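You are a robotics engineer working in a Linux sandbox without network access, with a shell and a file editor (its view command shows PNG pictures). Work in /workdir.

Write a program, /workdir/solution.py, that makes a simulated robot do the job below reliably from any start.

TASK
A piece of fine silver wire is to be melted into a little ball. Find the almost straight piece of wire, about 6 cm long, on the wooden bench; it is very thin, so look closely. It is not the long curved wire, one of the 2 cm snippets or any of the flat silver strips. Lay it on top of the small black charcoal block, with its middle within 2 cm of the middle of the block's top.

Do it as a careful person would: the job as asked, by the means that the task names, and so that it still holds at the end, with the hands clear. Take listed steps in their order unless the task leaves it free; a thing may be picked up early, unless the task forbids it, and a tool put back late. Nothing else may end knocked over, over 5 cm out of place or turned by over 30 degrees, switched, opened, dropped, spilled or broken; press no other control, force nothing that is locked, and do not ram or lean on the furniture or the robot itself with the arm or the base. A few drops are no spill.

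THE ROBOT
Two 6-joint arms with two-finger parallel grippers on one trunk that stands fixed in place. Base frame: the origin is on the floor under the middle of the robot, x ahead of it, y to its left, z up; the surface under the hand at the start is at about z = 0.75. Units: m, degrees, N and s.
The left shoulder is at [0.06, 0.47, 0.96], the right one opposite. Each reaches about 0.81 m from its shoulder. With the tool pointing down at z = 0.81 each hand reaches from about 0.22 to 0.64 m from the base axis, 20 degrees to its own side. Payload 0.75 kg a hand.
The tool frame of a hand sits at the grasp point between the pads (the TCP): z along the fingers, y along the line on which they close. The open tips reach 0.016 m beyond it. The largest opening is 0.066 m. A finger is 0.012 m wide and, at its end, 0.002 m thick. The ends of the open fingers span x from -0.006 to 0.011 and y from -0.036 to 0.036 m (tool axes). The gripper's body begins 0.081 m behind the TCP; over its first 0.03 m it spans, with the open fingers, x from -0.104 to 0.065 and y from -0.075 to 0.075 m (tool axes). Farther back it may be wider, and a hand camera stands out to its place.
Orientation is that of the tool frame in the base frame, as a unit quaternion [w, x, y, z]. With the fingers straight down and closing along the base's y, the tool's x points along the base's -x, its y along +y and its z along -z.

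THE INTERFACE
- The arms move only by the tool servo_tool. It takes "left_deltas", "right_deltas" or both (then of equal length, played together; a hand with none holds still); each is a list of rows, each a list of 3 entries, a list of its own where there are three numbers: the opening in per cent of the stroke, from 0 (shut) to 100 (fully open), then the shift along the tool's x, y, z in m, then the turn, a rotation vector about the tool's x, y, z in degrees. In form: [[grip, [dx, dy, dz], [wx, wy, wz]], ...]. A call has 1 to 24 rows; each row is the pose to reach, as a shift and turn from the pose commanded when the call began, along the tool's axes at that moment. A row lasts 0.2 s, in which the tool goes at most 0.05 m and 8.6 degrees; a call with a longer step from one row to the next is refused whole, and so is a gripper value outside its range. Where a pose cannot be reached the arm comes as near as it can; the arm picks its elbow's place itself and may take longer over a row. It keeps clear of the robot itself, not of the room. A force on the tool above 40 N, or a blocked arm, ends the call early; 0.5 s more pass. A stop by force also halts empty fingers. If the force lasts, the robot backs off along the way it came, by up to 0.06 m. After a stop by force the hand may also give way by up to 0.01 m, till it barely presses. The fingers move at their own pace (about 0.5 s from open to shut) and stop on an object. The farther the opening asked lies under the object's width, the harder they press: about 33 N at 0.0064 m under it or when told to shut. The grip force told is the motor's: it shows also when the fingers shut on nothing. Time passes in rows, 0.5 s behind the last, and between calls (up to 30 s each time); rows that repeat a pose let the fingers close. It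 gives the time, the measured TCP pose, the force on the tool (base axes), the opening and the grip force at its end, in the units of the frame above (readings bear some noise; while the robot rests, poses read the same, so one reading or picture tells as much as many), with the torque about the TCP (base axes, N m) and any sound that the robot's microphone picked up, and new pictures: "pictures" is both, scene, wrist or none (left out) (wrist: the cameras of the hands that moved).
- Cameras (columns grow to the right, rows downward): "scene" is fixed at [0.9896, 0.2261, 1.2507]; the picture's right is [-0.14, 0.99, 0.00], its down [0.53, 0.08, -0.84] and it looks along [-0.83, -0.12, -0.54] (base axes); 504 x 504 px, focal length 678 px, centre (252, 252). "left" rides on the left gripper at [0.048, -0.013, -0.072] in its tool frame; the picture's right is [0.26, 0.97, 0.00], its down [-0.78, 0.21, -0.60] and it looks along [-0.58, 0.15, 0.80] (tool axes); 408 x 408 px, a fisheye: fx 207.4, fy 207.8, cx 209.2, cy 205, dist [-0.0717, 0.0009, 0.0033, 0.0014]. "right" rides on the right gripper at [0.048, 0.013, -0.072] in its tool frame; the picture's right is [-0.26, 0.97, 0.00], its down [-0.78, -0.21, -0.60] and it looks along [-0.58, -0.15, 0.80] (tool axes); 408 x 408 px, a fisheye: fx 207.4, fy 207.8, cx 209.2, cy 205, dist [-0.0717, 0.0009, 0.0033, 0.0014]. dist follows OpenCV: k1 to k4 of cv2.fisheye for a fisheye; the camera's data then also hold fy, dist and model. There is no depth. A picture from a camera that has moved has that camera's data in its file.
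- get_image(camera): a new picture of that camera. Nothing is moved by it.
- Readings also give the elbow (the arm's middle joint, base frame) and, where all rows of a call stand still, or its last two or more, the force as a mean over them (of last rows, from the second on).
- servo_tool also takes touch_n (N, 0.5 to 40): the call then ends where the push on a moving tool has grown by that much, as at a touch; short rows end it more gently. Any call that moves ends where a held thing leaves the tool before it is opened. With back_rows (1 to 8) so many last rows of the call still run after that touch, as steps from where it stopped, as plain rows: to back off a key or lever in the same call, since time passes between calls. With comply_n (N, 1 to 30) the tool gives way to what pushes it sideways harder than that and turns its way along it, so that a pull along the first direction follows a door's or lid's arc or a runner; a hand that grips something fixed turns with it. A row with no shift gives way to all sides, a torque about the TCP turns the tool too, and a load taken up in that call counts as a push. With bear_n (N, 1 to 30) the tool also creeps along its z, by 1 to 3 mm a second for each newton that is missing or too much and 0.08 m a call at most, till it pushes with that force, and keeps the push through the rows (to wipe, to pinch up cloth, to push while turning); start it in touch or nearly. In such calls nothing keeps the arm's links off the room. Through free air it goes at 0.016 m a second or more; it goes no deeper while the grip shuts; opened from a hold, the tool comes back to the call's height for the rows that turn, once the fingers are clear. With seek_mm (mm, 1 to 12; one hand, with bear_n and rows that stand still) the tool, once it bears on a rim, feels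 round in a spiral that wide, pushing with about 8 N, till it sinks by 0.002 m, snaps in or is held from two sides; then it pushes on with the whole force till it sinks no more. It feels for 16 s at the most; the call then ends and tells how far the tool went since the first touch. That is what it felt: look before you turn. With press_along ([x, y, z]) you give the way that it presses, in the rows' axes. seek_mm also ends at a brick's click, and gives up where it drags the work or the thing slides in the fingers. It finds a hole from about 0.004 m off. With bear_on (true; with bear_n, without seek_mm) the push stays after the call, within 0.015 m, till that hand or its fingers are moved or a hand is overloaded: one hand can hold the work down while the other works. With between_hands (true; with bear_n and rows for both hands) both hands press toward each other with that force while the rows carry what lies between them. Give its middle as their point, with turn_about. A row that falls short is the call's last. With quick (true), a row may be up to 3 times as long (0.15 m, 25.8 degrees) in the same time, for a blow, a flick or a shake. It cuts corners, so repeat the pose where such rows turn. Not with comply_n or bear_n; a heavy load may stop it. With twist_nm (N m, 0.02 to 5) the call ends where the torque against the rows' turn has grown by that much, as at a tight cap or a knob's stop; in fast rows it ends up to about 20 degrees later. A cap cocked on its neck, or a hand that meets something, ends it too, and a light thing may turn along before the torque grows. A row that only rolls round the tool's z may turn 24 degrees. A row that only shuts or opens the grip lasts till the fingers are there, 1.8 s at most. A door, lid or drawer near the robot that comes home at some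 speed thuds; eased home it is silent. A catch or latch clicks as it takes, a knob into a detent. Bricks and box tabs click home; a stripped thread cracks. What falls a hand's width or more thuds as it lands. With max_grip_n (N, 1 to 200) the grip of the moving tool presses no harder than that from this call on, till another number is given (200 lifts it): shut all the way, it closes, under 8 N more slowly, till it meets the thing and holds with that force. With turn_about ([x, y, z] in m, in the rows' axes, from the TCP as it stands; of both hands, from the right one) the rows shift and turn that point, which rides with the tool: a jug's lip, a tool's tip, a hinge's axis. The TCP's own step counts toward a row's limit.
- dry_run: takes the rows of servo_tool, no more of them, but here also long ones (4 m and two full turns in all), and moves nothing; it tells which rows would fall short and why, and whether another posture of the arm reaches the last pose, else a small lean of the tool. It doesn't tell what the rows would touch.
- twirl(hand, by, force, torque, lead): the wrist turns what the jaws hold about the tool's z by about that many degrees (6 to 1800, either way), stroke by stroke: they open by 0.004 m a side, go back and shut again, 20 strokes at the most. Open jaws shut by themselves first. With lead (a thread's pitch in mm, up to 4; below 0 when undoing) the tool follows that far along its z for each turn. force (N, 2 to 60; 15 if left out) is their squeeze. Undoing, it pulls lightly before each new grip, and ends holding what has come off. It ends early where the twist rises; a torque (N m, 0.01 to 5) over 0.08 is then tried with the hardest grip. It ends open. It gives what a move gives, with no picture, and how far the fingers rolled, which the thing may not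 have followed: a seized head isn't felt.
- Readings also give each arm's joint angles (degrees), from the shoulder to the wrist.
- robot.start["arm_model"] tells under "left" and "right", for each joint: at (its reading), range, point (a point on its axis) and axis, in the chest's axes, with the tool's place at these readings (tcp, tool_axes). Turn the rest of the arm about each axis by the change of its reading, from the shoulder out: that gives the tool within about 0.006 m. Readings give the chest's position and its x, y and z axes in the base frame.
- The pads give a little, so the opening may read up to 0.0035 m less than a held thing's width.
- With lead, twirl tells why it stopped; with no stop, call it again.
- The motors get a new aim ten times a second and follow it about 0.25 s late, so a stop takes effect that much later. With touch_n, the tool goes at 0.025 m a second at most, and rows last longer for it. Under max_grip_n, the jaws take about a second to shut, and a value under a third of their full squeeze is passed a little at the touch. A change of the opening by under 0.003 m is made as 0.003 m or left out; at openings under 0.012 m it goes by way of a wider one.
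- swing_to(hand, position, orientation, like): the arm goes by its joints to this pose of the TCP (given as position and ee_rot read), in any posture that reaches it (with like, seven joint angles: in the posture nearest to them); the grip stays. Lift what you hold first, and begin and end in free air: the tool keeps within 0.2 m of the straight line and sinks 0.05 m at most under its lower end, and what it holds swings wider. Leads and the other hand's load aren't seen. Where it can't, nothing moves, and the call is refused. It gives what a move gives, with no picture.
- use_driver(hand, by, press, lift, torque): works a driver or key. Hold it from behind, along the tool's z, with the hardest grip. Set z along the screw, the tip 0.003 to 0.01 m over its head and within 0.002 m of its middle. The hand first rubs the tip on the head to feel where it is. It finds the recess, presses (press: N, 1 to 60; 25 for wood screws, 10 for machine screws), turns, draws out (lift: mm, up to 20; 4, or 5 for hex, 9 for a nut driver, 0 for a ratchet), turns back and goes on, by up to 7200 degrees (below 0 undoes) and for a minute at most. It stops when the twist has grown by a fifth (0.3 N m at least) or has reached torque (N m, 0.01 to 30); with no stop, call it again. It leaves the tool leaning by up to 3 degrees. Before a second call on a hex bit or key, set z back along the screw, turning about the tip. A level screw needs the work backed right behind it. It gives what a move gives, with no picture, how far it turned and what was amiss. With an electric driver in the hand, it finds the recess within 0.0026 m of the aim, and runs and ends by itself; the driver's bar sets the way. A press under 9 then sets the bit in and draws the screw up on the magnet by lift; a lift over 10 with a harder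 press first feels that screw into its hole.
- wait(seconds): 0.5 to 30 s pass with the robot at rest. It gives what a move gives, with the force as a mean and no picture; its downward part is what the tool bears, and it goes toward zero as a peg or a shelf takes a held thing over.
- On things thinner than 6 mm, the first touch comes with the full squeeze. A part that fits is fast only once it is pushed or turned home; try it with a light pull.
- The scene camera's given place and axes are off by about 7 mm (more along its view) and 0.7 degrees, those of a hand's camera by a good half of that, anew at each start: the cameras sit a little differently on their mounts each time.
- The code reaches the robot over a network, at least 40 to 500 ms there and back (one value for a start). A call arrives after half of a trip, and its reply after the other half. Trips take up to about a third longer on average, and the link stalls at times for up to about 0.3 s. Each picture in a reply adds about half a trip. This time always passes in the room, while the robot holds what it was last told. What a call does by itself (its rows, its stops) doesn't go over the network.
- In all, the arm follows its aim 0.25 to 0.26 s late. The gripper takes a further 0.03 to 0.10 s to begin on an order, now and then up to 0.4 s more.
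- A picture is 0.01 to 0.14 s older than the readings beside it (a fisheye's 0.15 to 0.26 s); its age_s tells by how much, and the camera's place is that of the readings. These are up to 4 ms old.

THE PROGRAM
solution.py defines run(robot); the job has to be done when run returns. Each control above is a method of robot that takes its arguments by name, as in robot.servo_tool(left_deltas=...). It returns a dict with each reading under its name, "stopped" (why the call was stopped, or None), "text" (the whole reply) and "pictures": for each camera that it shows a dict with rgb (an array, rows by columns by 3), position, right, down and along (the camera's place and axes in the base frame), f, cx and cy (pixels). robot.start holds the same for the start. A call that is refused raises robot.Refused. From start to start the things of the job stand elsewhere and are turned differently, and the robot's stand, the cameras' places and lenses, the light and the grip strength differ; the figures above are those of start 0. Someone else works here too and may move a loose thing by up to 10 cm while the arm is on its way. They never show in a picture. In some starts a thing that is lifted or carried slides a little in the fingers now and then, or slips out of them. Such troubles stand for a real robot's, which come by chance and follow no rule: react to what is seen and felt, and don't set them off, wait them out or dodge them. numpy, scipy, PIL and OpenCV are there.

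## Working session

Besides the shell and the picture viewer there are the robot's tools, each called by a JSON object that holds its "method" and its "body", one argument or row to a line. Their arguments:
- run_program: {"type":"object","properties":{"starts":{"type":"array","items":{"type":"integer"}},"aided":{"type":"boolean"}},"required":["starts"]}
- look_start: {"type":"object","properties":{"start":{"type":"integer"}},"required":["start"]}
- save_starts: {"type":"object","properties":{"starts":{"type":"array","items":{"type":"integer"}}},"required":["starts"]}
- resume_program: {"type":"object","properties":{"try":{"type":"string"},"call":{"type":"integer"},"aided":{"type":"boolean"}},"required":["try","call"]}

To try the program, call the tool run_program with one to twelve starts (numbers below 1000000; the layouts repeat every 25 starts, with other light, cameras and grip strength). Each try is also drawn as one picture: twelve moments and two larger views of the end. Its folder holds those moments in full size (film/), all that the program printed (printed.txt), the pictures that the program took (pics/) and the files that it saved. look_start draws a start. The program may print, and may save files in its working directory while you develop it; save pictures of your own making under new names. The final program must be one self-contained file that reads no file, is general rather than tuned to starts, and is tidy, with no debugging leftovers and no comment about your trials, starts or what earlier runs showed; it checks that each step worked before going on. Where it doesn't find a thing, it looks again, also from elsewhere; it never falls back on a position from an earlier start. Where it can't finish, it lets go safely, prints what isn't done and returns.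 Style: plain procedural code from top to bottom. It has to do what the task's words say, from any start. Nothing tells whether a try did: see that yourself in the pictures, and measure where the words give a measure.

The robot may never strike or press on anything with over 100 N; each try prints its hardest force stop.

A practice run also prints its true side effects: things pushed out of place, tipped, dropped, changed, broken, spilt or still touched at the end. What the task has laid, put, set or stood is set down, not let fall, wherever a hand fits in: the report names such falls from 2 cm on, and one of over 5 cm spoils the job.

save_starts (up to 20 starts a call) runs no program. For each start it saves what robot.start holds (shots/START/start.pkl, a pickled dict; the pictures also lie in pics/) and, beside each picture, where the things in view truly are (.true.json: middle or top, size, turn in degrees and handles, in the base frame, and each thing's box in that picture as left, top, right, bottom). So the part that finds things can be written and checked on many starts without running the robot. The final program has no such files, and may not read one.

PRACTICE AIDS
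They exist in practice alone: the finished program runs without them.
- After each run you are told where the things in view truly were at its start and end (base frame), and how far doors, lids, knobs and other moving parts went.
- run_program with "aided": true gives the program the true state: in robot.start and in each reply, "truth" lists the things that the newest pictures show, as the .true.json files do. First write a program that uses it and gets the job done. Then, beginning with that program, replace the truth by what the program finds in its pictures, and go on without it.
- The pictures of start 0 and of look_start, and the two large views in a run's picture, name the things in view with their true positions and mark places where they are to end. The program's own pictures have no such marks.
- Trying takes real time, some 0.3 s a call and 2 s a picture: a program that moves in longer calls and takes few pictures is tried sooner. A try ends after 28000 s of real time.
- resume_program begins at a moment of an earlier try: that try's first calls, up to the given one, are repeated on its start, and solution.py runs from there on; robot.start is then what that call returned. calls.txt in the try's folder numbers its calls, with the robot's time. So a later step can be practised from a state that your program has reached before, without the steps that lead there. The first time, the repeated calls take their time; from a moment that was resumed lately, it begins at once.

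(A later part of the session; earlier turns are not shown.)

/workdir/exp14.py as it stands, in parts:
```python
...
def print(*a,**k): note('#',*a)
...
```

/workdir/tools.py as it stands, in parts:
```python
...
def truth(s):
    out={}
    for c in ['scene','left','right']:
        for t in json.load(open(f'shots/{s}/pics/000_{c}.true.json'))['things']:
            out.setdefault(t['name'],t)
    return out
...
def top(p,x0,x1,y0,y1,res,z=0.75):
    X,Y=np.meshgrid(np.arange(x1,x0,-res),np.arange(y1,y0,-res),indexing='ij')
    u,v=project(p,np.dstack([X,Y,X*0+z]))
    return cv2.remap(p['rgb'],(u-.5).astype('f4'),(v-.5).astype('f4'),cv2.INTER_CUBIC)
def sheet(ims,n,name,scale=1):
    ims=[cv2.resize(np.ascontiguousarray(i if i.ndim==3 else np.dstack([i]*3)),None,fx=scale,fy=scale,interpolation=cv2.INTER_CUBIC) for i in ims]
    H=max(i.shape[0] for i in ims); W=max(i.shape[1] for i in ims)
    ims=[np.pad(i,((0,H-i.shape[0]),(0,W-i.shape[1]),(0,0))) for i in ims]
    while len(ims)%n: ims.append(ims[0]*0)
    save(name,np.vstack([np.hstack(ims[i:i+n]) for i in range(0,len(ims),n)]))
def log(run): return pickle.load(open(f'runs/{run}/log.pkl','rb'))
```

```bash
cd /workdir; cat exp_common.py; echo ------; cat cases.py; echo ------; cat exp14.py; echo -----; cat tools.py; cat show.sh
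```

```text
import pickle
LOG=[]
def read_pose(r,h='left'):
    w,x,y,z=r[h+'_ee_rot']
    return np.array(r[h+'_position'],float), Rotation.from_quat([x,y,z,w]).as_matrix()
def tool_axes(heading,lean=0,roll=0):
    return Rotation.from_euler('ZXY',[heading,roll,-lean],degrees=True).as_matrix()@np.diag([-1.,1,-1])
def find_tips(r):
    v=make_view(r['pictures']['left']); p,R=read_pose(r)
    v['at']=R.T@(v['at']-p); v['axes']=R.T@v['axes']
    lum=v['rgb'].astype('f4').mean(2); out=[]
    for k,a1,a2 in ((-1,171,93),(1,116,30.5)):
        c=project(v,np.array([0.009,k*0.033,0.015]))
        U,V=np.meshgrid(np.arange(-22,22.1,.5)+c[0],np.arange(-22,22.1,.5)+c[1])
        g=lambda o: cv2.remap(lum,(U+o[0]).astype('f4'),(V+o[1]).astype('f4'),cv2.INTER_LINEAR)
        es=[]
        for a,sgn in ((a1,1),(a2,-1)):
            d=unit(a)[:2]; n=unit(a+90*sgn)[:2]
            es.append(np.maximum(sum(g(d*t+n)-g(d*t-n) for t in range(2,14))/12,0))
        s=np.sqrt(es[0]*es[1]); i=np.unravel_index(s.argmax(),s.shape); out.append((s[i],np.array([U[i],V[i]])))
    f=least_squares(lambda x:np.concatenate([project(v,x+[0,k*0.033,0])-b[1] for k,b in zip((-1,1),out)]),[0.009,0,0.015],x_scale=.001)
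    return f.x,np.abs(f.fun).max(),min(o[0] for o in out)
S={}
def send(robot,p,R,grip,h='left',step=0.03,hold=1,n=1,**kw):
    p0,R0=S['cmd',h]; p=np.array(p,float)
    d=R0.T@(p-p0); w=Rotation.from_matrix(R0.T@R).as_rotvec(degrees=True)
    n=int(max(n,np.ceil(np.linalg.norm(d)/step),np.ceil(np.linalg.norm(w)/7)))
    rows=[[grip,list(d*min(1,(i+1)/n)),list(w*min(1,(i+1)/n))] for i in range(n+hold)]
    r=robot.servo_tool(**{h+'_deltas':rows},**kw)
    S['cmd',h]=(p,R); S['r']=r; LOG.append(r)
    if r['stopped']: print('STOPPED',r['stopped']); S['cmd',h]=read_pose(r,h)
    return r
def tip_now():
    p,R=read_pose(S['r'])
    return p+R@S['tip']+S['shift'],S['twist']@R
def look(tag=''):
    r=S['r']; v=make_view(r['pictures']['left']); p,R=read_pose(r)
    tip=p+R@S['tip']; at=v['at']; axes=v['axes']
    v['at']=tip+S['shift']+S['twist']@(at-tip); v['axes']=S['twist']@axes
    w=register(v,S['ref'],(35,12,5,3) if not S.get('reg') else (14,5,3))
    if w is None: print('no registration'); return v
    S['reg']=True
    S['twist']=w['axes']@axes.T; S['shift']=w['at']+S['twist']@(tip-at)-tip
    r['view']=dict(at=w['at'],axes=w['axes']); r['tag']=tag
    if tag=='survey': print('look',tag,w['agree'],w['tried'],'shift',np.round(S['shift']*1000,1),'twist',np.round(Rotation.from_matrix(S['twist']).as_rotvec(degrees=True),1),'tip',np.round(tip_now()[0],4))
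    return w
def goto(robot,tip,R,grip,rel=False,**kw):
    Rr=S['twist'].T@R; pr=np.array(tip)-S['shift']-Rr@S['tip']
    if rel:
        p,R1=read_pose(S['r']); pc,Rc=S['cmd','left']
        pr=pc+pr-p; Rr=Rr@R1.T@Rc
    return send(robot,pr,Rr,grip,**kw)
def begin(robot):
    r=robot.start; LOG.append(r); S['r']=r
    for h in ('left','right'): S['cmd',h]=read_pose(r,h)
    S['tip']=np.array([0.009,0,0.015]); S['shift']=np.zeros(3); S['twist']=np.eye(3)
    send(robot,[0.3,-0.38,1.05],tool_axes(0),100,h='right',step=0.045)
    r=send(robot,[0.3,0.45,1.05],tool_axes(0),100,step=0.045,pictures='scene')
    S['scene']=make_view(r['pictures']['scene']); S['ref']=grain(S['scene'])
def truth_of(name):
    for r in LOG[::-1]:
        for t in r.get('truth',[]):
            if t['name']==name: return t
def shift_by(robot,dp,dR,grip,step=0.03,hold=1,**kw):
    p,R=read_pose(S['r'])
    d=R.T@np.array(dp,float); w=R.T@np.degrees(dR)
    n=int(max(1,np.ceil(np.linalg.norm(d)/step),np.ceil(np.linalg.norm(w)/8)))
    rows=[[grip,list(d*min(1,(i+1)/n)),list(w*min(1,(i+1)/n))] for i in range(n+hold)][:24]
    r=robot.servo_tool(left_deltas=rows,**kw); S['r']=r; LOG.append(r)
    if r['stopped']: print('STOPPED',r['stopped'][:70])
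    return r
Z3=np.zeros(3)
def toward(robot,tip,R,grip,**kw):
    Rr=S['twist'].T@R; pr=np.array(tip)-S['shift']-Rr@S['tip']; p,R1=read_pose(S['r'])
    return shift_by(robot,pr-p,Rotation.from_matrix(Rr@R1.T).as_rotvec(),grip,**kw)
def miss(tip,R):
    t,Rt=tip_now(); return t-tip,Rotation.from_matrix(Rt@R.T).as_rotvec(degrees=True)
def settle(robot,tip,R,grip,tol=0.001,ztol=0.003,atol=0.8,n=6,**kw):
    for i in range(n):
        toward(robot,tip,R,grip,**kw); e,a=miss(tip,R)
        if abs(e@R[:,1])<tol and np.linalg.norm(e[:2])<3*tol and abs(e[2])<ztol and np.abs(a).max()<atol: break
    if i==n-1: print('  settle',i+1,np.round(e*1000,1),np.round(a,1))
def snap(robot,tag=''):
    g=robot.get_image(camera='left'); r=dict(S['r']); r['pictures']=g['pictures']; r['truth']=g.get('truth',[]); S['r']=r; LOG.append(r)
    return look(tag)
def wire_truth(r):
    return [(t['centre'],t['yaw'],t['tilt'],t['foot_top_z']) for t in r.get('truth',[]) if t['name']=='short silver wire']
def run(robot):
    try: trial(robot)
    finally: pickle.dump(LOG,open('log.pkl','wb'))
------
SEED=2; TRIES=10
def choose(rng,n,flipped,key):
    if abs(key[0]-0.495)<0.003: return dict(along=0,press=1,pre=int(rng.choice([12,18])),push=[20,-30,30,-30,30,-30,10] if n%2 else [-20,30,-30,30,-30,30,-10],step=int(rng.choice([2,5])))
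    if abs(key[0]-0.613)<0.003: return dict(along=int(rng.choice([0,7,-7])),press=1,force=6,lean=int(rng.choice([48,48,35])))
    return dict(along=int(rng.choice([0,0,4,-4])),press=1,force=6,post=int(rng.choice([12,25])),lean=int(rng.choice([0,0,5])))
------
RES=[]
def st(r):
    w=wire_truth(r)
    return '%.1f/%.1f z%.1f F%.0f'%(r['left_finger_gap']*1000,r['left_finger_force'],r['left_position'][2]*1000-750,r['left_contact_force'][2])+(' w%d t%d'%(round(w[0][0][2]*1000-750),w[0][2]) if w else ' none')
def touch(robot,grip,press):
    for k in range(4):
        z=S['r']['left_position'][2]; r=shift_by(robot,Z3,Z3,grip,hold=5,bear_n=press,press_along=list(read_pose(S['r'])[1].T@[0,0,-1.]))
        if z-r['left_position'][2]<0.00025 and r['left_contact_force'][2]>5: break
    return r
def note(*a):
    open('res.txt','a').write(' '.join(str(x) for x in a)+'\n')
def print(*a,**k): note('#',*a)
np.set_printoptions(legacy='1.25')
def trial(robot):
    begin(robot)
    rng=np.random.default_rng(int(S['scene']['rgb'].sum())+SEED)
    r=toward(robot,[0.42,0.05,0.93],tool_axes(-45,10),100,hold=3,pictures='wrist'); t=find_tips(r); S['tip']=corner=t[0]; look('survey')
    off=None
    for n in range(TRIES):
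        t=truth_of('short silver wire'); c=np.array(t['centre'],float); flipped=t['tilt']>90
        hd=(t['yaw']+(-23.5 if flipped else 23.5)+150)%180-150
        case=choose(rng,n,flipped,tuple(truth_of('charcoal block')['centre'][:2]))
        lean=case.get('lean',0); S['tip']=corner-([0.005,0,0] if abs(lean)<2 else [0,0,0] if lean>0 else [0.01,0,0])
        at=c+(0 if off is None else off)
        toward(robot,[at[0],at[1],0.81],tool_axes(hd,lean),60,max_grip_n=200)
        settle(robot,[at[0],at[1],0.785],tool_axes(hd,lean),60,tol=0.004,ztol=0.005,atol=3); v=snap(robot,'hover')
        w=wire_candidates(v,at,0.06,1,hd+np.arange(-8,9,1.))[0]
        if w['score']<0.3 or np.linalg.norm(w['at']-at)>0.035: note('no wire',w); return
        at=w['at']; hd=w['heading']; off=at-c
        u=case['along']/1000
        g=at+unit(hd)*u+unit(hd+90)*(w['side']*WIRE_BOW*(2*u/WIRE_LENGTH)**2+case.get('across',0)/1000*w['side'])
        R=tool_axes(hd+w['side']*np.degrees(8*WIRE_BOW/WIRE_LENGTH**2*u)+case.get('skew',0),case.get('lean',0),case.get('roll',0))
        pre=case.get('pre',12)
        settle(robot,[g[0],g[1],0.765],R,pre,step=0.01); snap(robot,'low')
        settle(robot,[g[0],g[1],0.755],R,pre,step=0.005)
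        r=touch(robot,pre,case['press']); out=[st(r)]
        e,a=miss(np.array([g[0],g[1],0.75]),R); out.append('off %.1f %.1f rot %.1f %.1f'%(1000*e@unit(hd),1000*e@unit(hd+90)*w['side'],a@unit(hd),a@unit(hd+90)))
        if case.get('push'):
            for k,d in enumerate(case['push']):
                r=shift_by(robot,unit(hd+90)*d/1000,Z3,pre,step=case['step']/1000,hold=1,bear_n=1); w=wire_truth(r)
                out.append('%s %s %s z%.1f F%.0f'%(np.round((np.array(w[0][0])-r['left_position'])[:2]@np.array([unit(hd),unit(hd+90)])[:,:2].T*1000),w[0][1],w[0][2],r['left_position'][2]*1000-750,r['left_contact_force'][2]) if w else 'none')
                if w and w[0][0][2]<0.74: note('LOST',out); return
            note('PUSH',case,' | '.join(out))
            shift_by(robot,[0,0,0.04],Z3,pre,step=0.01); continue
        r=shift_by(robot,Z3,Z3,0,hold=0,max_grip_n=case['force']); out.append('SHUT '+st(r))
        if case.get('post'):
            r=shift_by(robot,Z3,Z3,0,hold=6,bear_n=case['post'],press_along=list(read_pose(r)[1].T@[0,0,-1.])); out.append('POST '+st(r))
            r=shift_by(robot,Z3,Z3,0,hold=6,bear_n=1,press_along=list(read_pose(r)[1].T@[0,0,-1.])); out.append(st(r))
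        else: r=shift_by(robot,Z3,Z3,0,hold=2); out.append(st(r))
        r=shift_by(robot,[0,0,0.010],Z3,0,step=0.005,hold=0); out.append(st(r))
        r=shift_by(robot,[0,0,0.035],Z3,0,step=0.007,hold=0); out.append('UP '+st(r))
        wt=wire_truth(r); held=wt and wt[0][0][2]>0.756
        note('FLIP' if flipped else 'flat',w['side'],case,' | '.join(out),'HELD' if held else 'LOST' if wt and wt[0][0][2]<0.7 else '')
        if held:
            settle(robot,[g[0],g[1],0.756],R,0,step=0.005,tol=0.002)
            touch(robot,0,1)
            r=shift_by(robot,Z3,Z3,9,hold=1)
            r=shift_by(robot,[0,0,0.05],Z3,9,step=0.01,hold=1)
        r=shift_by(robot,Z3,Z3,60,hold=0)
        if not wire_truth(r):
            r=robot.get_image(camera='left'); LOG.append(r)
        if not wire_truth(r) or wire_truth(r)[0][0][2]<0.7: note('gone',wire_truth(r)); return
-----
import json,pickle,numpy as np,cv2
def truth(s):
    out={}
    for c in ['scene','left','right']:
        for t in json.load(open(f'shots/{s}/pics/000_{c}.true.json'))['things']:
            out.setdefault(t['name'],t)
    return out
def load(s): return pickle.load(open(f'shots/{s}/start.pkl','rb'))
def save(n,rgb): cv2.imwrite(n,np.ascontiguousarray(rgb[...,::-1]) if rgb.ndim==3 else rgb)
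def project(p,P):
    P=np.asarray(P,float); d=P-p['position']
    x=d@p['right']; y=d@p['down']; z=d@p['along']
    if p.get('model')=='fisheye':
        r=np.hypot(x,y)+1e-12; th=np.arctan2(r,z); k=p['dist']; t2=th*th
        td=th*(1+t2*(k[0]+t2*(k[1]+t2*(k[2]+t2*k[3]))))
        return p['cx']+p['f']*td*x/r, p['cy']+p['fy']*td*y/r
    return p['cx']+p['f']*x/z, p['cy']+p.get('fy',p['f'])*y/z
def top(p,x0,x1,y0,y1,res,z=0.75):
    X,Y=np.meshgrid(np.arange(x1,x0,-res),np.arange(y1,y0,-res),indexing='ij')
    u,v=project(p,np.dstack([X,Y,X*0+z]))
    return cv2.remap(p['rgb'],(u-.5).astype('f4'),(v-.5).astype('f4'),cv2.INTER_CUBIC)
def sheet(ims,n,name,scale=1):
    ims=[cv2.resize(np.ascontiguousarray(i if i.ndim==3 else np.dstack([i]*3)),None,fx=scale,fy=scale,interpolation=cv2.INTER_CUBIC) for i in ims]
    H=max(i.shape[0] for i in ims); W=max(i.shape[1] for i in ims)
    ims=[np.pad(i,((0,H-i.shape[0]),(0,W-i.shape[1]),(0,0))) for i in ims]
    while len(ims)%n: ims.append(ims[0]*0)
    save(name,np.vstack([np.hstack(ims[i:i+n]) for i in range(0,len(ims),n)]))
def log(run): return pickle.load(open(f'runs/{run}/log.pkl','rb'))
for d in runs/$1_*; do echo "== ${d#runs/}"; grep -v '^#' $d/res.txt | sed -e "s/'//g" -e 's/[{}]//g' -e 's/: /=/g' -e 's/, / /g' -e 's/along=/a/; s/press=/p/; s/force=/f/' | cut -c1-420; done
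```

```bash
cd /workdir; for i in 3 4 5 6 7 8 9 10 11 12; do echo "--- exp$i"; grep -nE "bear|CASES|max_grip|for .* in" exp$i.py | cut -c1-220; done; ls runs | tr '\n' ' '
```

```text
--- exp3
8:    for lean,force,press in ((0,3,2),(0,8,2),(15,3,2),(28,3,2),(0,200,2)):
18:        r=shift_by(robot,Z3,Z3,20,hold=7,bear_n=press); print(r['text'][-300:].split('\n')[-1],r['left_contact_force'],r['left_position']); snap(robot,'down')
20:        r=shift_by(robot,Z3,Z3,0,hold=9,max_grip_n=force,pictures='wrist'); print('shut',r['left_finger_gap'],r['left_finger_force'],r['left_contact_force'],r['left_position'],wire_truth(r))
24:        r=shift_by(robot,Z3,Z3,0,hold=7,bear_n=press,pictures='wrist'); print('set down',wire_truth(r))
25:        r=shift_by(robot,Z3,Z3,20,hold=4,max_grip_n=200)
--- exp4
10:    for lean,grip,force,press in CASES:
14:        toward(robot,[at[0],at[1],0.83],tool_axes(hd,lean),60,max_grip_n=200)
22:        r=shift_by(robot,Z3,Z3,18,hold=5,bear_n=1); brief('touch',r)
24:        r=shift_by(robot,Z3,Z3,6,hold=5,bear_n=press); brief('press',r); snap(robot,'down')
26:        r=shift_by(robot,Z3,Z3,grip,hold=5,max_grip_n=force,pictures='wrist'); brief('shut',r)
34:            r=shift_by(robot,Z3,Z3,grip,hold=5,bear_n=1)
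35:            r=shift_by(robot,Z3,Z3,8,hold=4,max_grip_n=200)
--- exp5
5:    for start in (18,6):
6:        for grip in (3,2,1.5,1.2,1.0,0.9,0.75):
8:    for f in (1,2,3,5,8,12,20):
9:        g(robot,40,max_grip_n=200); a=g(robot,6); print('max',f,a,g(robot,0,hold=1,max_grip_n=f),g(robot,0),g(robot,0),g(robot,0))
10:    g(robot,40,max_grip_n=200); a=g(robot,0); print('full',a,[g(robot,0,max_grip_n=f) for f in (20,12,8,5,3,1)])
11:    g(robot,40,max_grip_n=200); a=g(robot,0); print('full then open',a,[g(robot,x) for x in (1,1.5,2,3)])
--- exp6
10:    for pre in FREE:
12:        for f in (2,4,6,7.5,10,15):
13:            g_(pre,max_grip_n=200); out.append((f,g_(0,hold=3,max_grip_n=f),g_(0)[1]))
16:    for c_ in CASES.get(key,CASES[0]):
17:        lean,pre,force,press,along=[c_.get(k,d) for k,d in (('lean',0),('pre',3),('force',200),('press',10),('along',0))]
21:        toward(robot,[at[0],at[1],0.83],tool_axes(hd,lean),60,max_grip_n=200)
30:        r=shift_by(robot,Z3,Z3,18,hold=5,bear_n=1)
32:        r=shift_by(robot,Z3,Z3,pre,hold=10,bear_n=press); brief('press',r)
33:        r=shift_by(robot,Z3,Z3,0,hold=3,max_grip_n=force,pictures='wrist'); brief('shut',r)
34:        if c_.get('then'): r=shift_by(robot,Z3,Z3,0,hold=3,max_grip_n=c_['then']); brief('eased',r)
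36:        for i in range(4):
46:            r=shift_by(robot,Z3,Z3,0,hold=5,bear_n=1)
47:            r=shift_by(robot,Z3,Z3,8,hold=4,max_grip_n=200)
--- exp7
3:    for d in ([0.03,-0.03,0.02],[0.04,-0.03,0.02]):
--- exp8
6:    for pre,press,unload,force in ((3,10,0,200),(6,10,0,200),(18,2,0,200),(6,2,0.008,200),(6,2,0,3),(6,2,0.008,3),(18,2,0.008,5),(12,10,0,7)):
8:        settle(robot,g+[0,0,0.035],R,40,tol=0.004,ztol=0.005,atol=3,max_grip_n=200)
11:        r=shift_by(robot,Z3,Z3,pre,hold=10,bear_n=press); b('press',r)
13:        r=shift_by(robot,Z3,Z3,0,hold=3,max_grip_n=force); b('shut',r)
15:        r=shift_by(robot,Z3,Z3,0,hold=10,bear_n=press); b('press',r)
--- exp9
5:    for pre in (8,9,10,11,12,13,14,15,16,18,21):
7:        for f,hold in ((1,0),(1,3),(4,0),(4,3),(4,3),(7,0),(12,0),(12,3)):
8:            a=g(pre,hold=1); b=g(0,hold=hold,max_grip_n=f); out.append('%.1f/%4.1f/%.1f'%(b[0]*1000,b[1],b[2]))
--- exp10
9:    for c_ in CASES.get(key,CASES[0]):
10:        lean,pre,force,press,along,unload=[c_.get(k,d) for k,d in (('lean',0),('pre',9),('force',2),('press',1),('along',0),('unload',0))]
22:        for k in range(4):
23:            z=S['r']['left_position'][2]; r=shift_by(robot,Z3,Z3,pre,hold=5,bear_n=press)
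28:        r=shift_by(robot,Z3,Z3,0,hold=0,max_grip_n=force); out.append('SHUT '+st(r))
36:            r=shift_by(robot,Z3,Z3,0,hold=5,bear_n=1)
--- exp11
10:    for c_ in CASES.get(key,CASES[0]):
11:        force,press,unload,roll=[c_.get(k,d) for k,d in (('force',3),('press',1),('unload',0),('roll',0))]
22:        for k in range(4):
23:            z=S['r']['left_position'][2]; r=shift_by(robot,Z3,Z3,100,hold=5,bear_n=press)
29:        r=shift_by(robot,Z3,Z3,0,hold=0,max_grip_n=force,pictures='wrist'); out.append('SHUT '+st(r))
37:            r=shift_by(robot,Z3,Z3,0,hold=5,bear_n=1)
--- exp12
5:    for k in range(4):
6:        z=S['r']['left_position'][2]; r=shift_by(robot,Z3,Z3,grip,hold=5,bear_n=press)
15:    for c_ in CASES.get(key,CASES[0]):
16:        force,press,level,roll,shut=[c_.get(k,d) for k,d in (('force',3),('press',1),('level',0),('roll',0),('shut',84))]
31:            r=shift_by(robot,Z3,Z3,100,hold=10,bear_n=level); out+=[st(r),where()]
32:            r=shift_by(robot,Z3,Z3,100,hold=10,bear_n=press); out+=[st(r),where()]
33:        r=shift_by(robot,Z3,Z3,shut,hold=0,max_grip_n=force); out.append('\n     SHUT '+st(r))
40:            r=shift_by(robot,Z3,Z3,shut,hold=5,bear_n=1)
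002_start0 003_start2 004_start0 004_start2 005_start0 006_start0 007_start3 008_start3 009_start3 010_start7 011_start7 012_start7 013_start7 014_start2 014_start7 015_start3 015_start7 016_start28 016_start32 017_start28 017_start7 018_start28 018_start7 019_start10 019_start13 019_start2 019_start27 019_start3 019_start35 019_start38 019_start53 019_start57 019_start7 019_start8 019_start82 020_start2 020_start27 020_start28 020_start3 020_start38 020_start53 020_start57 020_start7 020_start8 
```

```bash
cd /workdir; bash show.sh 020 | grep -E "post=|==" | cut -c1-260
```

```text
== 020_start2
flat 1 a0 p1 f6 post=25 lean=0 8.0/0.1 z18.7 F9 w0 t0 | off 0.1 0.4 rot 0.2 -0.1 | SHUT 0.6/1.9 z18.8 F6 w1 t20 | POST 0.0/0.4 z19.0 F3 w0 t3 | 0.0/0.5 z19.2 F6 w0 t2 | 0.0/0.0 z19.5 F-4 w0 t0 | UP 0.0/0.1 z45.2 F-9 w0 t0 
flat 1 a0 p1 f6 post=12 lean=0 8.0/0.0 z18.9 F9 w0 t0 | off -0.3 -0.4 rot -0.0 -0.0 | SHUT 0.0/0.0 z18.9 F7 w0 t0 | POST 0.0/0.0 z18.8 F15 w0 t0 | 0.0/0.0 z18.9 F6 w0 t0 | 0.0/0.0 z19.2 F-3 w0 t0 | UP 0.0/0.0 z43.6 F-9 w0 t0 
flat 1 a-4 p1 f6 post=25 lean=0 7.7/0.0 z19.2 F6 w0 t0 | off -1.8 -0.8 rot -0.4 0.3 | SHUT 0.0/1.4 z19.0 F10 w2 t70 | POST 0.0/1.3 z19.0 F4 w2 t70 | 0.0/0.9 z19.2 F6 w2 t66 | 0.0/0.1 z19.3 F-5 w2 t69 | UP 0.0/0.0 z45.4 F-10 w0 t0 
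flat 1 a0 p1 f6 post=12 lean=0 8.0/0.0 z18.8 F8 w0 t0 | off 0.3 -0.5 rot 0.1 -0.2 | SHUT 0.3/1.6 z19.2 F8 w2 t70 | POST 0.3/2.0 z19.0 F13 w2 t70 | 0.3/1.4 z19.3 F7 w2 t70 | 0.0/0.7 z19.6 F-3 w2 t72 | UP 0.0/0.0 z42.1 F-10 w0 t1 
flat 1 a0 p1 f6 post=25 lean=0 8.0/0.0 z18.8 F8 w0 t0 | off -1.1 -0.4 rot 0.1 -0.1 | SHUT 0.0/0.9 z19.4 F4 w1 t4 | POST 0.6/2.1 z18.9 F32 w1 t5 | 0.0/0.1 z19.6 F6 w0 t1 | 0.0/0.0 z19.7 F-2 w0 t0 | UP 0.0/0.0 z42.1 F-10 w0 t0 
flat 1 a0 p1 f6 post=12 lean=5 8.0/0.0 z18.8 F9 w0 t0 | off -0.7 -0.6 rot -0.1 -0.1 | SHUT 0.0/0.8 z19.4 F6 w2 t78 | POST 0.0/1.4 z18.9 F15 w2 t73 | 0.0/0.6 z19.1 F8 w2 t73 | 0.0/0.2 z19.2 F-2 w2 t77 | UP 0.0/0.1 z41.6 F-10 w3 t119 
FLIP -1 a4 p1 f6 post=12 lean=5 8.0/0.1 z19.3 F8 w0 t180 | off 0.3 -0.3 rot 0.1 0.1 | SHUT 0.0/0.1 z20.1 F1 w0 t180 | POST 0.0/0.1 z19.3 F18 w0 t180 | 0.0/0.7 z19.4 F3 w0 t180 | 0.0/0.0 z19.4 F-3 w0 t180 | UP 0.0/0.1 z42.7 F-10 w0 t180 
FLIP -1 a0 p1 f6 post=12 lean=5 8.0/0.0 z19.4 F8 w0 t180 | off 0.3 -0.3 rot 0.0 -0.1 | SHUT 0.0/26.1 z19.4 F9 w0 t180 | POST 0.0/25.6 z19.4 F16 w0 t180 | 0.0/25.4 z19.4 F6 w0 t180 | 0.0/25.6 z19.5 F-4 w0 t0 | UP 0.0/25.8 z42.4 F-9 w0 t0 
flat 1 a-4 p1 f6 post=25 lean=0 8.0/0.0 z18.7 F9 w0 t0 | off 0.8 -0.1 rot 0.1 -0.3 | SHUT 0.6/1.7 z18.6 F7 w0 t0 | POST 0.6/2.1 z18.6 F30 w1 t17 | 0.6/2.0 z18.7 F6 w1 t17 | 0.6/1.7 z19.0 F-4 w1 t20 | UP 0.6/2.5 z44.1 F-8 w26 t20 HELD
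flat 1 a0 p1 f6 post=12 lean=5 8.3/0.2 z19.1 F9 w0 t0 | off 1.4 0.6 rot 0.2 -0.4 | SHUT 0.0/25.3 z20.1 F9 w0 t0 | POST 0.0/25.3 z19.6 F17 w0 t2 | 0.0/26.4 z19.8 F5 w1 t5 | 0.0/26.0 z19.9 F-2 w1 t5 | UP 0.0/26.2 z43.9 F-10 w0 t0 
== 020_start27
flat 1 a-4 p1 f6 post=12 lean=0 8.3/0.2 z18.8 F9 w0 t0 | off -2.5 -0.4 rot 0.1 0.4 | SHUT 0.9/1.8 z18.9 F9 w0 t0 | POST 0.9/1.5 z18.8 F16 w0 t0 | 0.9/1.0 z18.9 F5 w0 t0 | 0.7/0.9 z19.3 F-0 w1 t28 | UP 0.5/0.1 z44.1 F-10 w0 t0 
flat 1 a-4 p1 f6 post=25 lean=0 8.7/0.4 z18.7 F8 w0 t0 | off 0.2 0.2 rot 0.2 -0.2 | SHUT 0.0/20.6 z19.4 F8 w0 t1 | POST 0.0/0.2 z19.5 F-0 w0 t0 | 0.0/0.2 z19.1 F3 w0 t0 | 0.0/0.0 z19.2 F-5 w0 t0 | UP 0.0/0.0 z45.2 F-10 w0 t0 
flat 1 a4 p1 f6 post=12 lean=0 8.0/0.2 z18.7 F8 w0 t0 | off 1.0 0.8 rot 0.1 0.2 | SHUT 0.7/0.6 z18.8 F7 w1 t20 | POST 0.7/1.0 z18.6 F16 w2 t20 | 0.7/1.2 z18.9 F8 w1 t21 | 0.7/1.2 z19.1 F0 w2 t68 | UP 0.2/0.0 z39.0 F-9 w2 t63 
flat 1 a0 p1 f6 post=12 lean=0 8.5/0.1 z18.8 F8 w0 t0 | off 0.9 0.4 rot 0.2 -0.0 | SHUT 0.0/20.1 z19.5 F8 w0 t1 | POST 0.0/20.2 z19.3 F16 w0 t3 | 0.0/20.7 z19.5 F7 w0 t2 | 0.0/20.1 z19.9 F-1 w0 t0 | UP 0.0/20.2 z42.7 F-10 w0 t0 
flat 1 a0 p1 f6 post=25 lean=5 8.0/0.5 z18.7 F8 w0 t0 | off 0.9 -0.0 rot 0.1 -0.2 | SHUT 0.7/0.8 z18.8 F5 w1 t24 | POST 0.7/1.1 z18.3 F0 w2 t19 | 0.7/1.1 z18.8 F3 w2 t24 | 0.7/1.2 z18.5 F-4 w2 t23 | UP 0.7/1.1 z43.6 F-9 w27 t23 HELD
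flat 1 a-4 p1 f6 post=25 lean=0 8.5/0.2 z18.7 F9 w0 t0 | off -1.1 0.8 rot -0.1 0.0 | SHUT 0.0/20.4 z19.3 F1 w1 t5 | POST 0.0/20.5 z19.1 F4 w0 t2 | 0.0/20.5 z19.3 F6 w0 t1 | 0.0/20.5 z19.3 F-4 w0 t1 | UP 0.0/20.2 z45.4 F-9 w0 t0 
flat 1 a-4 p1 f6 post=25 lean=0 8.0/0.1 z18.8 F7 w0 t0 | off -1.1 -0.3 rot 0.1 0.4 | SHUT 0.7/1.2 z19.1 F6 w1 t20 | POST 0.7/1.4 z18.7 F34 w5 t131 | 0.7/1.6 z18.7 F5 w5 t131 | 0.7/1.3 z19.1 F-3 w6 t130 | UP 0.7/1.4 z40.9 F-9 w27 t130 HELD
FLIP -1 a0 p1 f6 post=25 lean=5 9.0/0.4 z18.5 F7 w0 t180 | off 0.3 0.6 rot 0.2 0.1 | SHUT 0.0/19.9 z19.0 F8 w1 t175 | POST 0.0/20.5 z18.7 F5 w0 t180 | 0.0/20.7 z18.8 F8 w0 t180 | 0.0/20.1 z18.8 F-5 w0 t180 | UP 0.0/19.9 z46.4 F-9 w0 t180 
FLIP -1 a0 p1 f6 post=12 lean=5 8.0/0.2 z18.5 F10 w0 t180 | off 2.6 -1.2 rot 0.0 -0.6 | SHUT 0.5/0.5 z18.9 F8 w1 t175 | POST 0.7/1.4 z18.7 F17 w1 t175 | 0.5/0.4 z18.9 F7 w1 t175 | 0.2/0.1 z19.2 F-2 w0 t180 | UP 0.2/0.1 z43.2 F-9 w0 t180 
FLIP -1 a0 p1 f6 post=25 lean=5 8.5/0.1 z18.7 F8 w0 t180 | off 0.3 -0.7 rot 0.0 -0.2 | SHUT 0.0/21.8 z18.8 F9 w1 t161 | POST 0.0/20.4 z18.5 F34 w0 t0 | 0.0/20.9 z18.6 F2 w0 t0 | 0.0/20.1 z18.7 F-4 w0 t0 | UP 0.0/20.6 z44.7 F-9 w0 t0 
== 020_start28
== 020_start3
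== 020_start38
flat 1 a-4 p1 f6 post=25 lean=0 8.3/0.3 z15.7 F6 w0 t0 | off -1.5 -0.2 rot -0.2 0.3 | SHUT 0.6/1.4 z15.8 F5 w5 t49 | POST 0.0/23.1 z16.5 F28 w0 t3 | 0.0/22.7 z16.4 F6 w0 t3 | 0.0/22.4 z16.8 F-0 w0 t0 | UP 0.0/22.2 z36.1 F-8 w0 t0 
flat 1 a-4 p1 f6 post=25 lean=0 8.3/0.6 z15.7 F7 w0 t0 | off 1.3 0.2 rot 0.1 -0.2 | SHUT 0.6/1.3 z15.8 F6 w0 t0 | POST 0.0/0.1 z16.4 F30 w0 t3 | 0.3/0.1 z15.9 F6 w6 t41 | 0.3/0.0 z16.0 F-0 w0 t180 | UP 0.3/0.0 z34.4 F-8 w0 t180 
FLIP -1 a4 p1 f6 post=12 lean=0 8.3/0.1 z15.9 F6 w0 t180 | off 0.6 -1.2 rot -0.2 -0.1 | SHUT 0.6/0.0 z15.9 F6 w0 t180 | POST 0.0/22.8 z16.5 F15 w1 t175 | 0.0/22.6 z16.4 F7 w0 t178 | 0.0/23.0 z16.7 F0 w0 t179 | UP 0.0/22.2 z32.9 F-8 w0 t180 
FLIP -1 a-4 p1 f6 post=12 lean=5 8.0/0.6 z16.2 F8 w0 t180 | off 0.3 -0.5 rot 0.0 -0.0 | SHUT 0.6/0.6 z16.1 F8 w-750 t0 | POST 0.6/1.8 z16.0 F16 w-750 t0 | 0.6/1.3 z16.3 F6 w-750 t0 | 0.3/0.1 z16.3 F-3 w-750 t0 | UP 0.3/0.0 z37.7 F-8 w-750 t0 LOST
== 020_start53
== 020_start57
== 020_start7
== 020_start8
flat 1 a0 p1 f6 post=25 lean=5 7.8/0.1 z15.1 F6 w0 t0 | off 2.6 0.5 rot 0.1 -0.2 | SHUT 0.5/2.6 z15.0 F7 w2 t21 | POST 0.5/3.1 z15.0 F25 w2 t26 | 0.5/2.5 z15.1 F4 w2 t26 | 0.5/2.6 z14.8 F-0 w2 t25 | UP 0.5/2.5 z31.8 F-8 w20 t23 HELD
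flat 1 a0 p1 f6 post=12 lean=0 7.8/0.1 z14.8 F7 w0 t0 | off -0.2 0.0 rot -0.1 -0.2 | SHUT 0.5/2.5 z14.8 F6 w1 t20 | POST 0.5/2.7 z14.8 F15 w1 t20 | 0.0/0.8 z15.1 F1 w2 t68 | 0.0/0.0 z15.6 F-4 w2 t116 | UP 0.0/0.0 z43.5 F-7 w0 t180 
FLIP -1 a0 p1 f6 post=12 lean=5 8.3/0.6 z15.1 F6 w0 t180 | off 0.4 -1.5 rot 0.3 -0.1 | SHUT 0.5/1.0 z15.0 F7 w1 t157 | POST 0.5/0.6 z15.3 F16 w2 t109 | 0.5/0.6 z15.5 F5 w2 t114 | 0.5/1.1 z15.4 F1 w2 t115 | UP 0.3/0.0 z30.4 F-8 w0 t180 
FLIP -1 a4 p1 f6 post=12 lean=0 8.8/0.3 z14.7 F7 w0 t180 | off 2.8 -1.5 rot 0.5 -0.4 | SHUT 0.0/26.0 z14.7 F9 w0 t180 | POST 0.0/25.4 z14.6 F17 w0 t180 | 0.0/25.2 z14.7 F5 w0 t180 | 0.0/25.9 z14.6 F-2 w0 t180 | UP 0.0/26.2 z33.2 F-8 w0 t180 
FLIP -1 a0 p1 f6 post=12 lean=0 8.3/1.6 z14.7 F6 w0 t180 | off -0.6 -0.9 rot 0.3 0.2 | SHUT 0.0/25.9 z14.8 F5 w0 t180 | POST 0.0/26.4 z14.7 F16 w0 t180 | 0.0/26.0 z14.7 F5 w0 t180 | 0.0/25.5 z14.7 F-1 w0 t180 | UP 0.0/25.5 z34.4 F-8 w0 t180 
FLIP -1 a-4 p1 f6 post=12 lean=5 7.8/0.0 z15.1 F6 w0 t180 | off -1.0 0.2 rot -0.2 0.0 | SHUT 0.5/3.1 z14.8 F6 w1 t154 | POST 0.5/3.6 z15.3 F16 w1 t159 | 0.5/2.9 z14.9 F5 w0 t180 | 0.5/3.1 z14.7 F-2 w0 t177 | UP 0.0/0.1 z30.5 F1 w2 t137 
FLIP -1 a0 p1 f6 post=25 lean=0 7.8/0.1 z14.5 F8 w2 t137 | off -0.4 -0.4 rot -0.2 -0.3 | SHUT 0.5/3.6 z14.7 F6 w4 t119 | POST 0.8/5.0 z14.6 F27 w4 t120 | 0.5/4.2 z14.7 F5 w4 t119 | 0.5/4.2 z14.8 F-1 w4 t118 | UP 0.5/3.5 z35.1 F-7 w24 t117 HELD
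FLIP -1 a4 p1 f6 post=25 lean=0 7.8/0.1 z14.3 F7 w2 t124 | off 2.1 -0.6 rot -0.0 -0.3 | SHUT 0.5/3.2 z14.6 F7 w3 t161 | POST 0.5/4.5 z14.5 F27 w3 t164 | 0.5/3.2 z14.6 F5 w3 t164 | 0.5/3.7 z14.5 F-1 w3 t163 | UP 0.5/3.1 z34.7 F-8 w23 t162 HELD
FLIP -1 a0 p1 f6 post=25 lean=0 7.8/0.1 z14.6 F6 w1 t178 | off 0.3 -1.2 rot 0.1 -0.3 | SHUT 0.5/3.2 z14.7 F5 w2 t160 | POST 0.8/3.2 z14.7 F0 w2 t91 | 0.8/3.4 z14.7 F5 w3 t91 | 0.8/3.2 z14.6 F-4 w3 t90 | UP 0.0/0.1 z25.6 F-1 w3 t115 
```

```bash
cd /workdir; bash show.sh 019 | grep -E "LOST|HELD|gone|==" | cut -c1-250; python3 -c "
import tools,numpy as np
for s in range(15):
    t=tools.truth(s); w=t.get('short silver wire'); b=t['charcoal block']; l=[v for k,v in t.items() if 'long' in k]
    print(s,w and (w['centre'],w['yaw']),b['centre'][:2],b['yaw'],[x['centre'][:2] for x in l])
print([ (k,v['centre'],v['size'],v['yaw']) for k,v in tools.truth(0).items()])
"
```

```text
== 019_start10
flat -1 a-14 p4 f6 6.7/0.0 z17.1 F9 w0 t0 | off -0.2 -0.6 rot 0.1 -0.0 | SHUT 0.0/1.6 z17.3 F8 w-165 t157 | 0.0/1.6 z17.3 F8 w-750 t0 | 0.0/1.8 z17.2 F0 w-750 t0 | UP 0.0/1.4 z35.9 F-9 w-750 t0 LOST
gone [([1.026 -1.559 0.0] 56.0 0 [0.0 0.001])]
== 019_start13
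== 019_start2
flat 1 a0 p1 f2 8.0/0.1 z19.0 F8 w0 t0 | off -0.9 -0.5 rot -0.0 -0.0 | SHUT 0.0/0.0 z18.9 F6 w-741 t31 | 0.0/0.1 z18.9 F6 w-750 t0 | 0.0/0.1 z19.2 F-1 w-750 t0 | UP 0.0/0.2 z42.8 F-9 w-750 t0 LOST
gone [([1.313 0.706 0.0] -170.0 0 [0.0 0.001])]
== 019_start27
FLIP -1 a-21 p1 f6 8.0/0.0 z19.0 F8 w0 t180 | off -2.0 0.9 rot -0.1 0.3 | SHUT 0.0/0.2 z18.9 F7 w-750 t0 | 0.0/0.0 z18.9 F7 w-750 t0 | 0.0/0.0 z19.2 F-3 w-750 t0 | UP 0.0/0.1 z45.2 F-9 w-750 t0 LOST
gone [([0.308 0.039 0.0] -73.0 0 [0.0 0.001])]
== 019_start3
flat 1 a21 p4 f2 8.7/0.0 z16.4 F10 w0 t0 | off 0.4 0.1 rot -0.0 -0.2 | SHUT 0.0/25.3 z16.2 F8 w-695 t91 | 0.0/25.6 z16.2 F8 w-750 t0 | 0.0/25.6 z16.3 F0 w-750 t0 | UP 0.0/26.1 z31.8 F-8 w-750 t0 LOST
gone [([0.325 0.028 0.0] -167.0 0 [0.0 0.001])]
== 019_start35
flat 1 a0 p1 f6 7.9/0.0 z17.3 F7 w0 t0 | off -0.4 -1.2 rot -0.2 0.3 | SHUT 0.5/1.9 z17.0 F8 w0 t0 | 0.5/2.5 z17.0 F7 w0 t0 | 0.5/2.4 z17.4 F-3 w4 t24 | UP 0.5/2.5 z37.9 F-10 w24 t24 HELD
flat 1 a0 p4 f2 8.4/0.1 z17.0 F10 w0 t0 | off 0.9 0.2 rot 0.2 -0.3 | SHUT 1.7/2.8 z17.1 F9 w0 t0 | 1.4/2.0 z17.1 F8 w0 t0 | 0.7/0.1 z17.3 F-0 w-110 t178 | UP 0.7/0.1 z35.4 F-8 w-750 t0 LOST
gone [([0.39 0.125 0.0] -52.0 0 [0.0 0.001])]
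== 019_start38
flat 1 a0 p1 f6 8.3/1.1 z15.8 F8 w0 t0 | off 1.9 2.4 rot 0.2 -0.4 | SHUT 0.6/0.9 z15.8 F6 w1 t21 | 0.6/0.1 z15.8 F5 w1 t21 | 0.6/0.4 z15.8 F-2 w1 t22 | UP 0.6/0.0 z35.9 F-9 w-750 t180 LOST
gone [([2.56 1.114 0.0] 33.0 180 [0.0 0.001])]
== 019_start53
== 019_start57
== 019_start7
flat 1 a0 p1 f2 8.0/0.6 z14.9 F8 w0 t0 | off -0.7 0.5 rot -0.3 0.0 | SHUT 0.7/1.5 z15.1 F7 w3 t20 | 0.7/1.9 z15.1 F7 w3 t20 | 0.7/1.3 z15.1 F-6 w3 t20 | UP 0.7/1.5 z44.4 F-8 w33 t19 HELD
flat 1 a0 p1 f6 8.5/0.1 z15.0 F9 w0 t0 | off -1.4 -0.3 rot -0.3 0.1 | SHUT 0.0/31.0 z15.0 F8 w0 t0 | 0.0/31.7 z15.0 F7 w3 t20 | 0.0/32.0 z15.0 F-6 w3 t19 | UP 0.0/32.4 z45.0 F-9 w33 t19 HELD
== 019_start8
FLIP -1 a21 p4 f2 8.3/0.0 z14.8 F8 w0 t180 | off 0.8 -0.4 rot 0.1 -0.1 | SHUT 0.5/0.4 z14.6 F7 w0 t180 | 0.5/0.1 z14.6 F7 w1 t176 | 0.5/0.1 z14.5 F2 w0 t180 | UP 0.8/0.2 z28.7 F-7 w17 t157 HELD
== 019_start82
flat 1 a7 p1 f6 7.0/0.3 z15.0 F10 w0 t0 | off 2.1 0.1 rot 0.1 -0.2 | SHUT 0.2/6.6 z15.0 F9 w7 t20 | 0.2/6.0 z15.0 F9 w7 t20 | 0.2/6.2 z15.4 F-5 w7 t19 | UP 0.2/6.3 z43.5 F-11 w35 t19 HELD
flat -1 a7 p1 f2 7.4/0.2 z14.9 F8 w0 t0 | off 0.1 -0.2 rot 0.1 0.2 | SHUT 0.4/5.6 z14.9 F6 w0 t0 | 0.4/5.1 z14.9 F6 w0 t0 | 0.4/4.9 z15.0 F-7 w3 t19 | UP 0.4/5.1 z44.3 F-9 w32 t20 HELD
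flat -1 a14 p1 f2 7.0/0.2 z15.1 F8 w0 t0 | off 1.2 0.8 rot -0.0 -0.1 | SHUT 0.4/7.6 z15.1 F8 w3 t24 | 0.4/7.9 z15.1 F8 w3 t24 | 0.4/7.5 z14.9 F-6 w3 t26 | UP 0.4/7.8 z43.7 F-9 w32 t26 HELD
0 ([0.541, 0.146, 0.75], -90.0) [0.501, 0.057] 32.0 []
1 None [0.568, 0.169] 11.0 [[0.38, 0.231]]
2 ([0.354, 0.12, 0.75], -90.0) [0.488, 0.017] -32.0 [[0.38, 0.231]]
3 ([0.345, -0.005, 0.75], -90.0) [0.613, 0.098] 179.0 [[0.38, 0.231]]
4 None [0.593, 0.199] -160.0 [[0.38, 0.281]]
5 None [0.529, 0.084] -25.0 [[0.38, 0.281]]
6 ([0.437, 0.131, 0.75], -90.0) [0.522, 0.137] 95.0 [[0.394, 0.0], [0.38, 0.231], [0.415, 0.029]]
7 ([0.337, 0.201, 0.75], -90.0) [0.495, 0.158] 25.0 [[0.38, 0.331]]
8 ([0.518, 0.155, 0.75], -90.0) [0.606, 0.094] -169.0 [[0.38, 0.231]]
9 ([0.52, 0.035, 0.75], -90.0) [0.595, 0.082] -176.0 []
10 ([0.404, 0.121, 0.75], -90.0) [0.537, 0.136] -84.0 [[0.38, 0.281]]
11 ([0.446, 0.06, 0.75], -90.0) [0.578, 0.056] 2.0 [[0.38, 0.231]]
12 ([0.406, 0.024, 0.751], -89.0) [0.457, 0.107] -120.0 [[0.418, 0.114]]
13 ([0.422, 0.091, 0.75], -90.0) [0.629, 0.174] -11.0 [[0.43, 0.281]]
14 None [0.557, 0.162] -11.0 [[0.38, 0.231]]Traceback (most recent call last):
  File "<string>", line 6, in <module>
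    print([ (k,v['centre'],v['size'],v['yaw']) for k,v in tools.truth(0).items()])
                           ~^^^^^^^^
KeyError: 'size'
```

```bash
cd /workdir; python3 -c "
import tools,numpy as np,cv2
L=tools.log('020_start8')
p=L[2]['pictures']['scene']
a=tools.top(p,0.15,0.75,-0.35,0.45,0.001)
ims=[cv2.resize(np.asarray(p['rgb']),(600,600),interpolation=cv2.INTER_CUBIC),a]
tools.sheet(ims,2,'tmp/a.png')
for k,v in tools.truth(0).items(): print(k,{a:b for a,b in v.items() if a not in('name','box','box_px')})
" | cut -c1-260
```

```text
short silver wire {'centre': [0.541, 0.146, 0.75], 'size': [0.054, 0.024, 0.001], 'yaw': -90.0, 'tilt': 0, 'foot_top_z': [0.75, 0.751]}
charcoal block {'centre': [0.501, 0.057, 0.76], 'size': [0.07, 0.034, 0.02], 'yaw': 32.0, 'tilt': 0, 'foot_top_z': [0.75, 0.77]}
torch igniter button {'centre': [0.585, -0.075, 0.897], 'handles': [[0.585, -0.075, 0.902]], 'moves': 'slides', 'axis': [0.0, 0.0, -1.0], 'now': -0.0, 'shut_open': [0.0, 0.005]}
torch gas knob {'centre': [0.585, -0.1, 0.875], 'handles': [[0.585, -0.101, 0.875]], 'moves': 'turns', 'axis': [0.0, -1.0, 0.0], 'pivot': [0.585, -0.094, 0.875], 'now': 0.0, 'shut_open': [0.0, 120.0]}
third hand jaw {'centre': [0.58, 0.339, 0.826], 'moves': 'turns', 'axis': [0.96, 0.28, 0.0], 'pivot': [0.578, 0.346, 0.823], 'now': -0.0, 'shut_open': [0.0, 10.0]}
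third hand arm {'centre': [0.59, 0.301, 0.818], 'handles': [[0.584, 0.326, 0.819]], 'moves': 'turns', 'axis': [-0.96, -0.28, 0.0], 'pivot': [0.6, 0.269, 0.819], 'now': 0.0, 'shut_open': [-25.0, 50.0]}
third hand swivel {'centre': [0.61, 0.271, 0.818], 'moves': 'turns', 'axis': [0.0, 0.0, 1.0], 'pivot': [0.61, 0.272, 0.816], 'now': 0.0, 'shut_open': [-80.0, 80.0]}
butane blowtorch {'centre': [0.585, -0.059, 0.821], 'size': [0.093, 0.062, 0.143], 'yaw': -90.0, 'tilt': 0, 'foot_top_z': [0.75, 0.893]}
soldering block {'centre': [0.408, 0.456, 0.786], 'size': [0.14, 0.1, 0.013], 'yaw': -69.0, 'tilt': 0, 'foot_top_z': [0.779, 0.792]}
narrow silver ring {'centre': [0.515, -0.18, 0.756], 'size': [0.02, 0.02, 0.005], 'yaw': -90.0, 'tilt': 0, 'foot_top_z': [0.754, 0.759]}
brass tweezers arm {'centre': [0.439, 0.227, 0.755], 'moves': 'turns', 'axis': [0.0, 0.0, -1.0], 'pivot': [0.41, 0.193, 0.755], 'now': -0.0, 'shut_open': [0.0, 4.0]}
blackened silver ring {'centre': [0.51, -0.212, 0.757], 'size': [0.02, 0.02, 0.007], 'yaw': -90.0, 'tilt': 0, 'foot_top_z': [0.754, 0.761]}
steel bench block {'centre': [0.35, -0.3, 0.76], 'size': [0.1, 0.1, 0.02], 'yaw': -86.0, 'tilt': 0, 'foot_top_z': [0.75, 0.77]}
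thin silver offcut {'centre': [0.447, 0.086, 0.75], 'size': [0.026, 0.011, 0.0], 'yaw': -90.0, 'tilt': 0, 'foot_top_z': [0.75, 0.75]}
brass tweezers {'centre': [0.44, 0.221, 0.755], 'size': [0.134, 0.006, 0.01], 'yaw': 46.0, 'tilt': 0, 'foot_top_z': [0.75, 0.76]}
short silver offcut {'centre': [0.394, 0.228, 0.75], 'size': [0.028, 0.007, 0.0], 'yaw': -90.0, 'tilt': 0, 'foot_top_z': [0.75, 0.75]}
```

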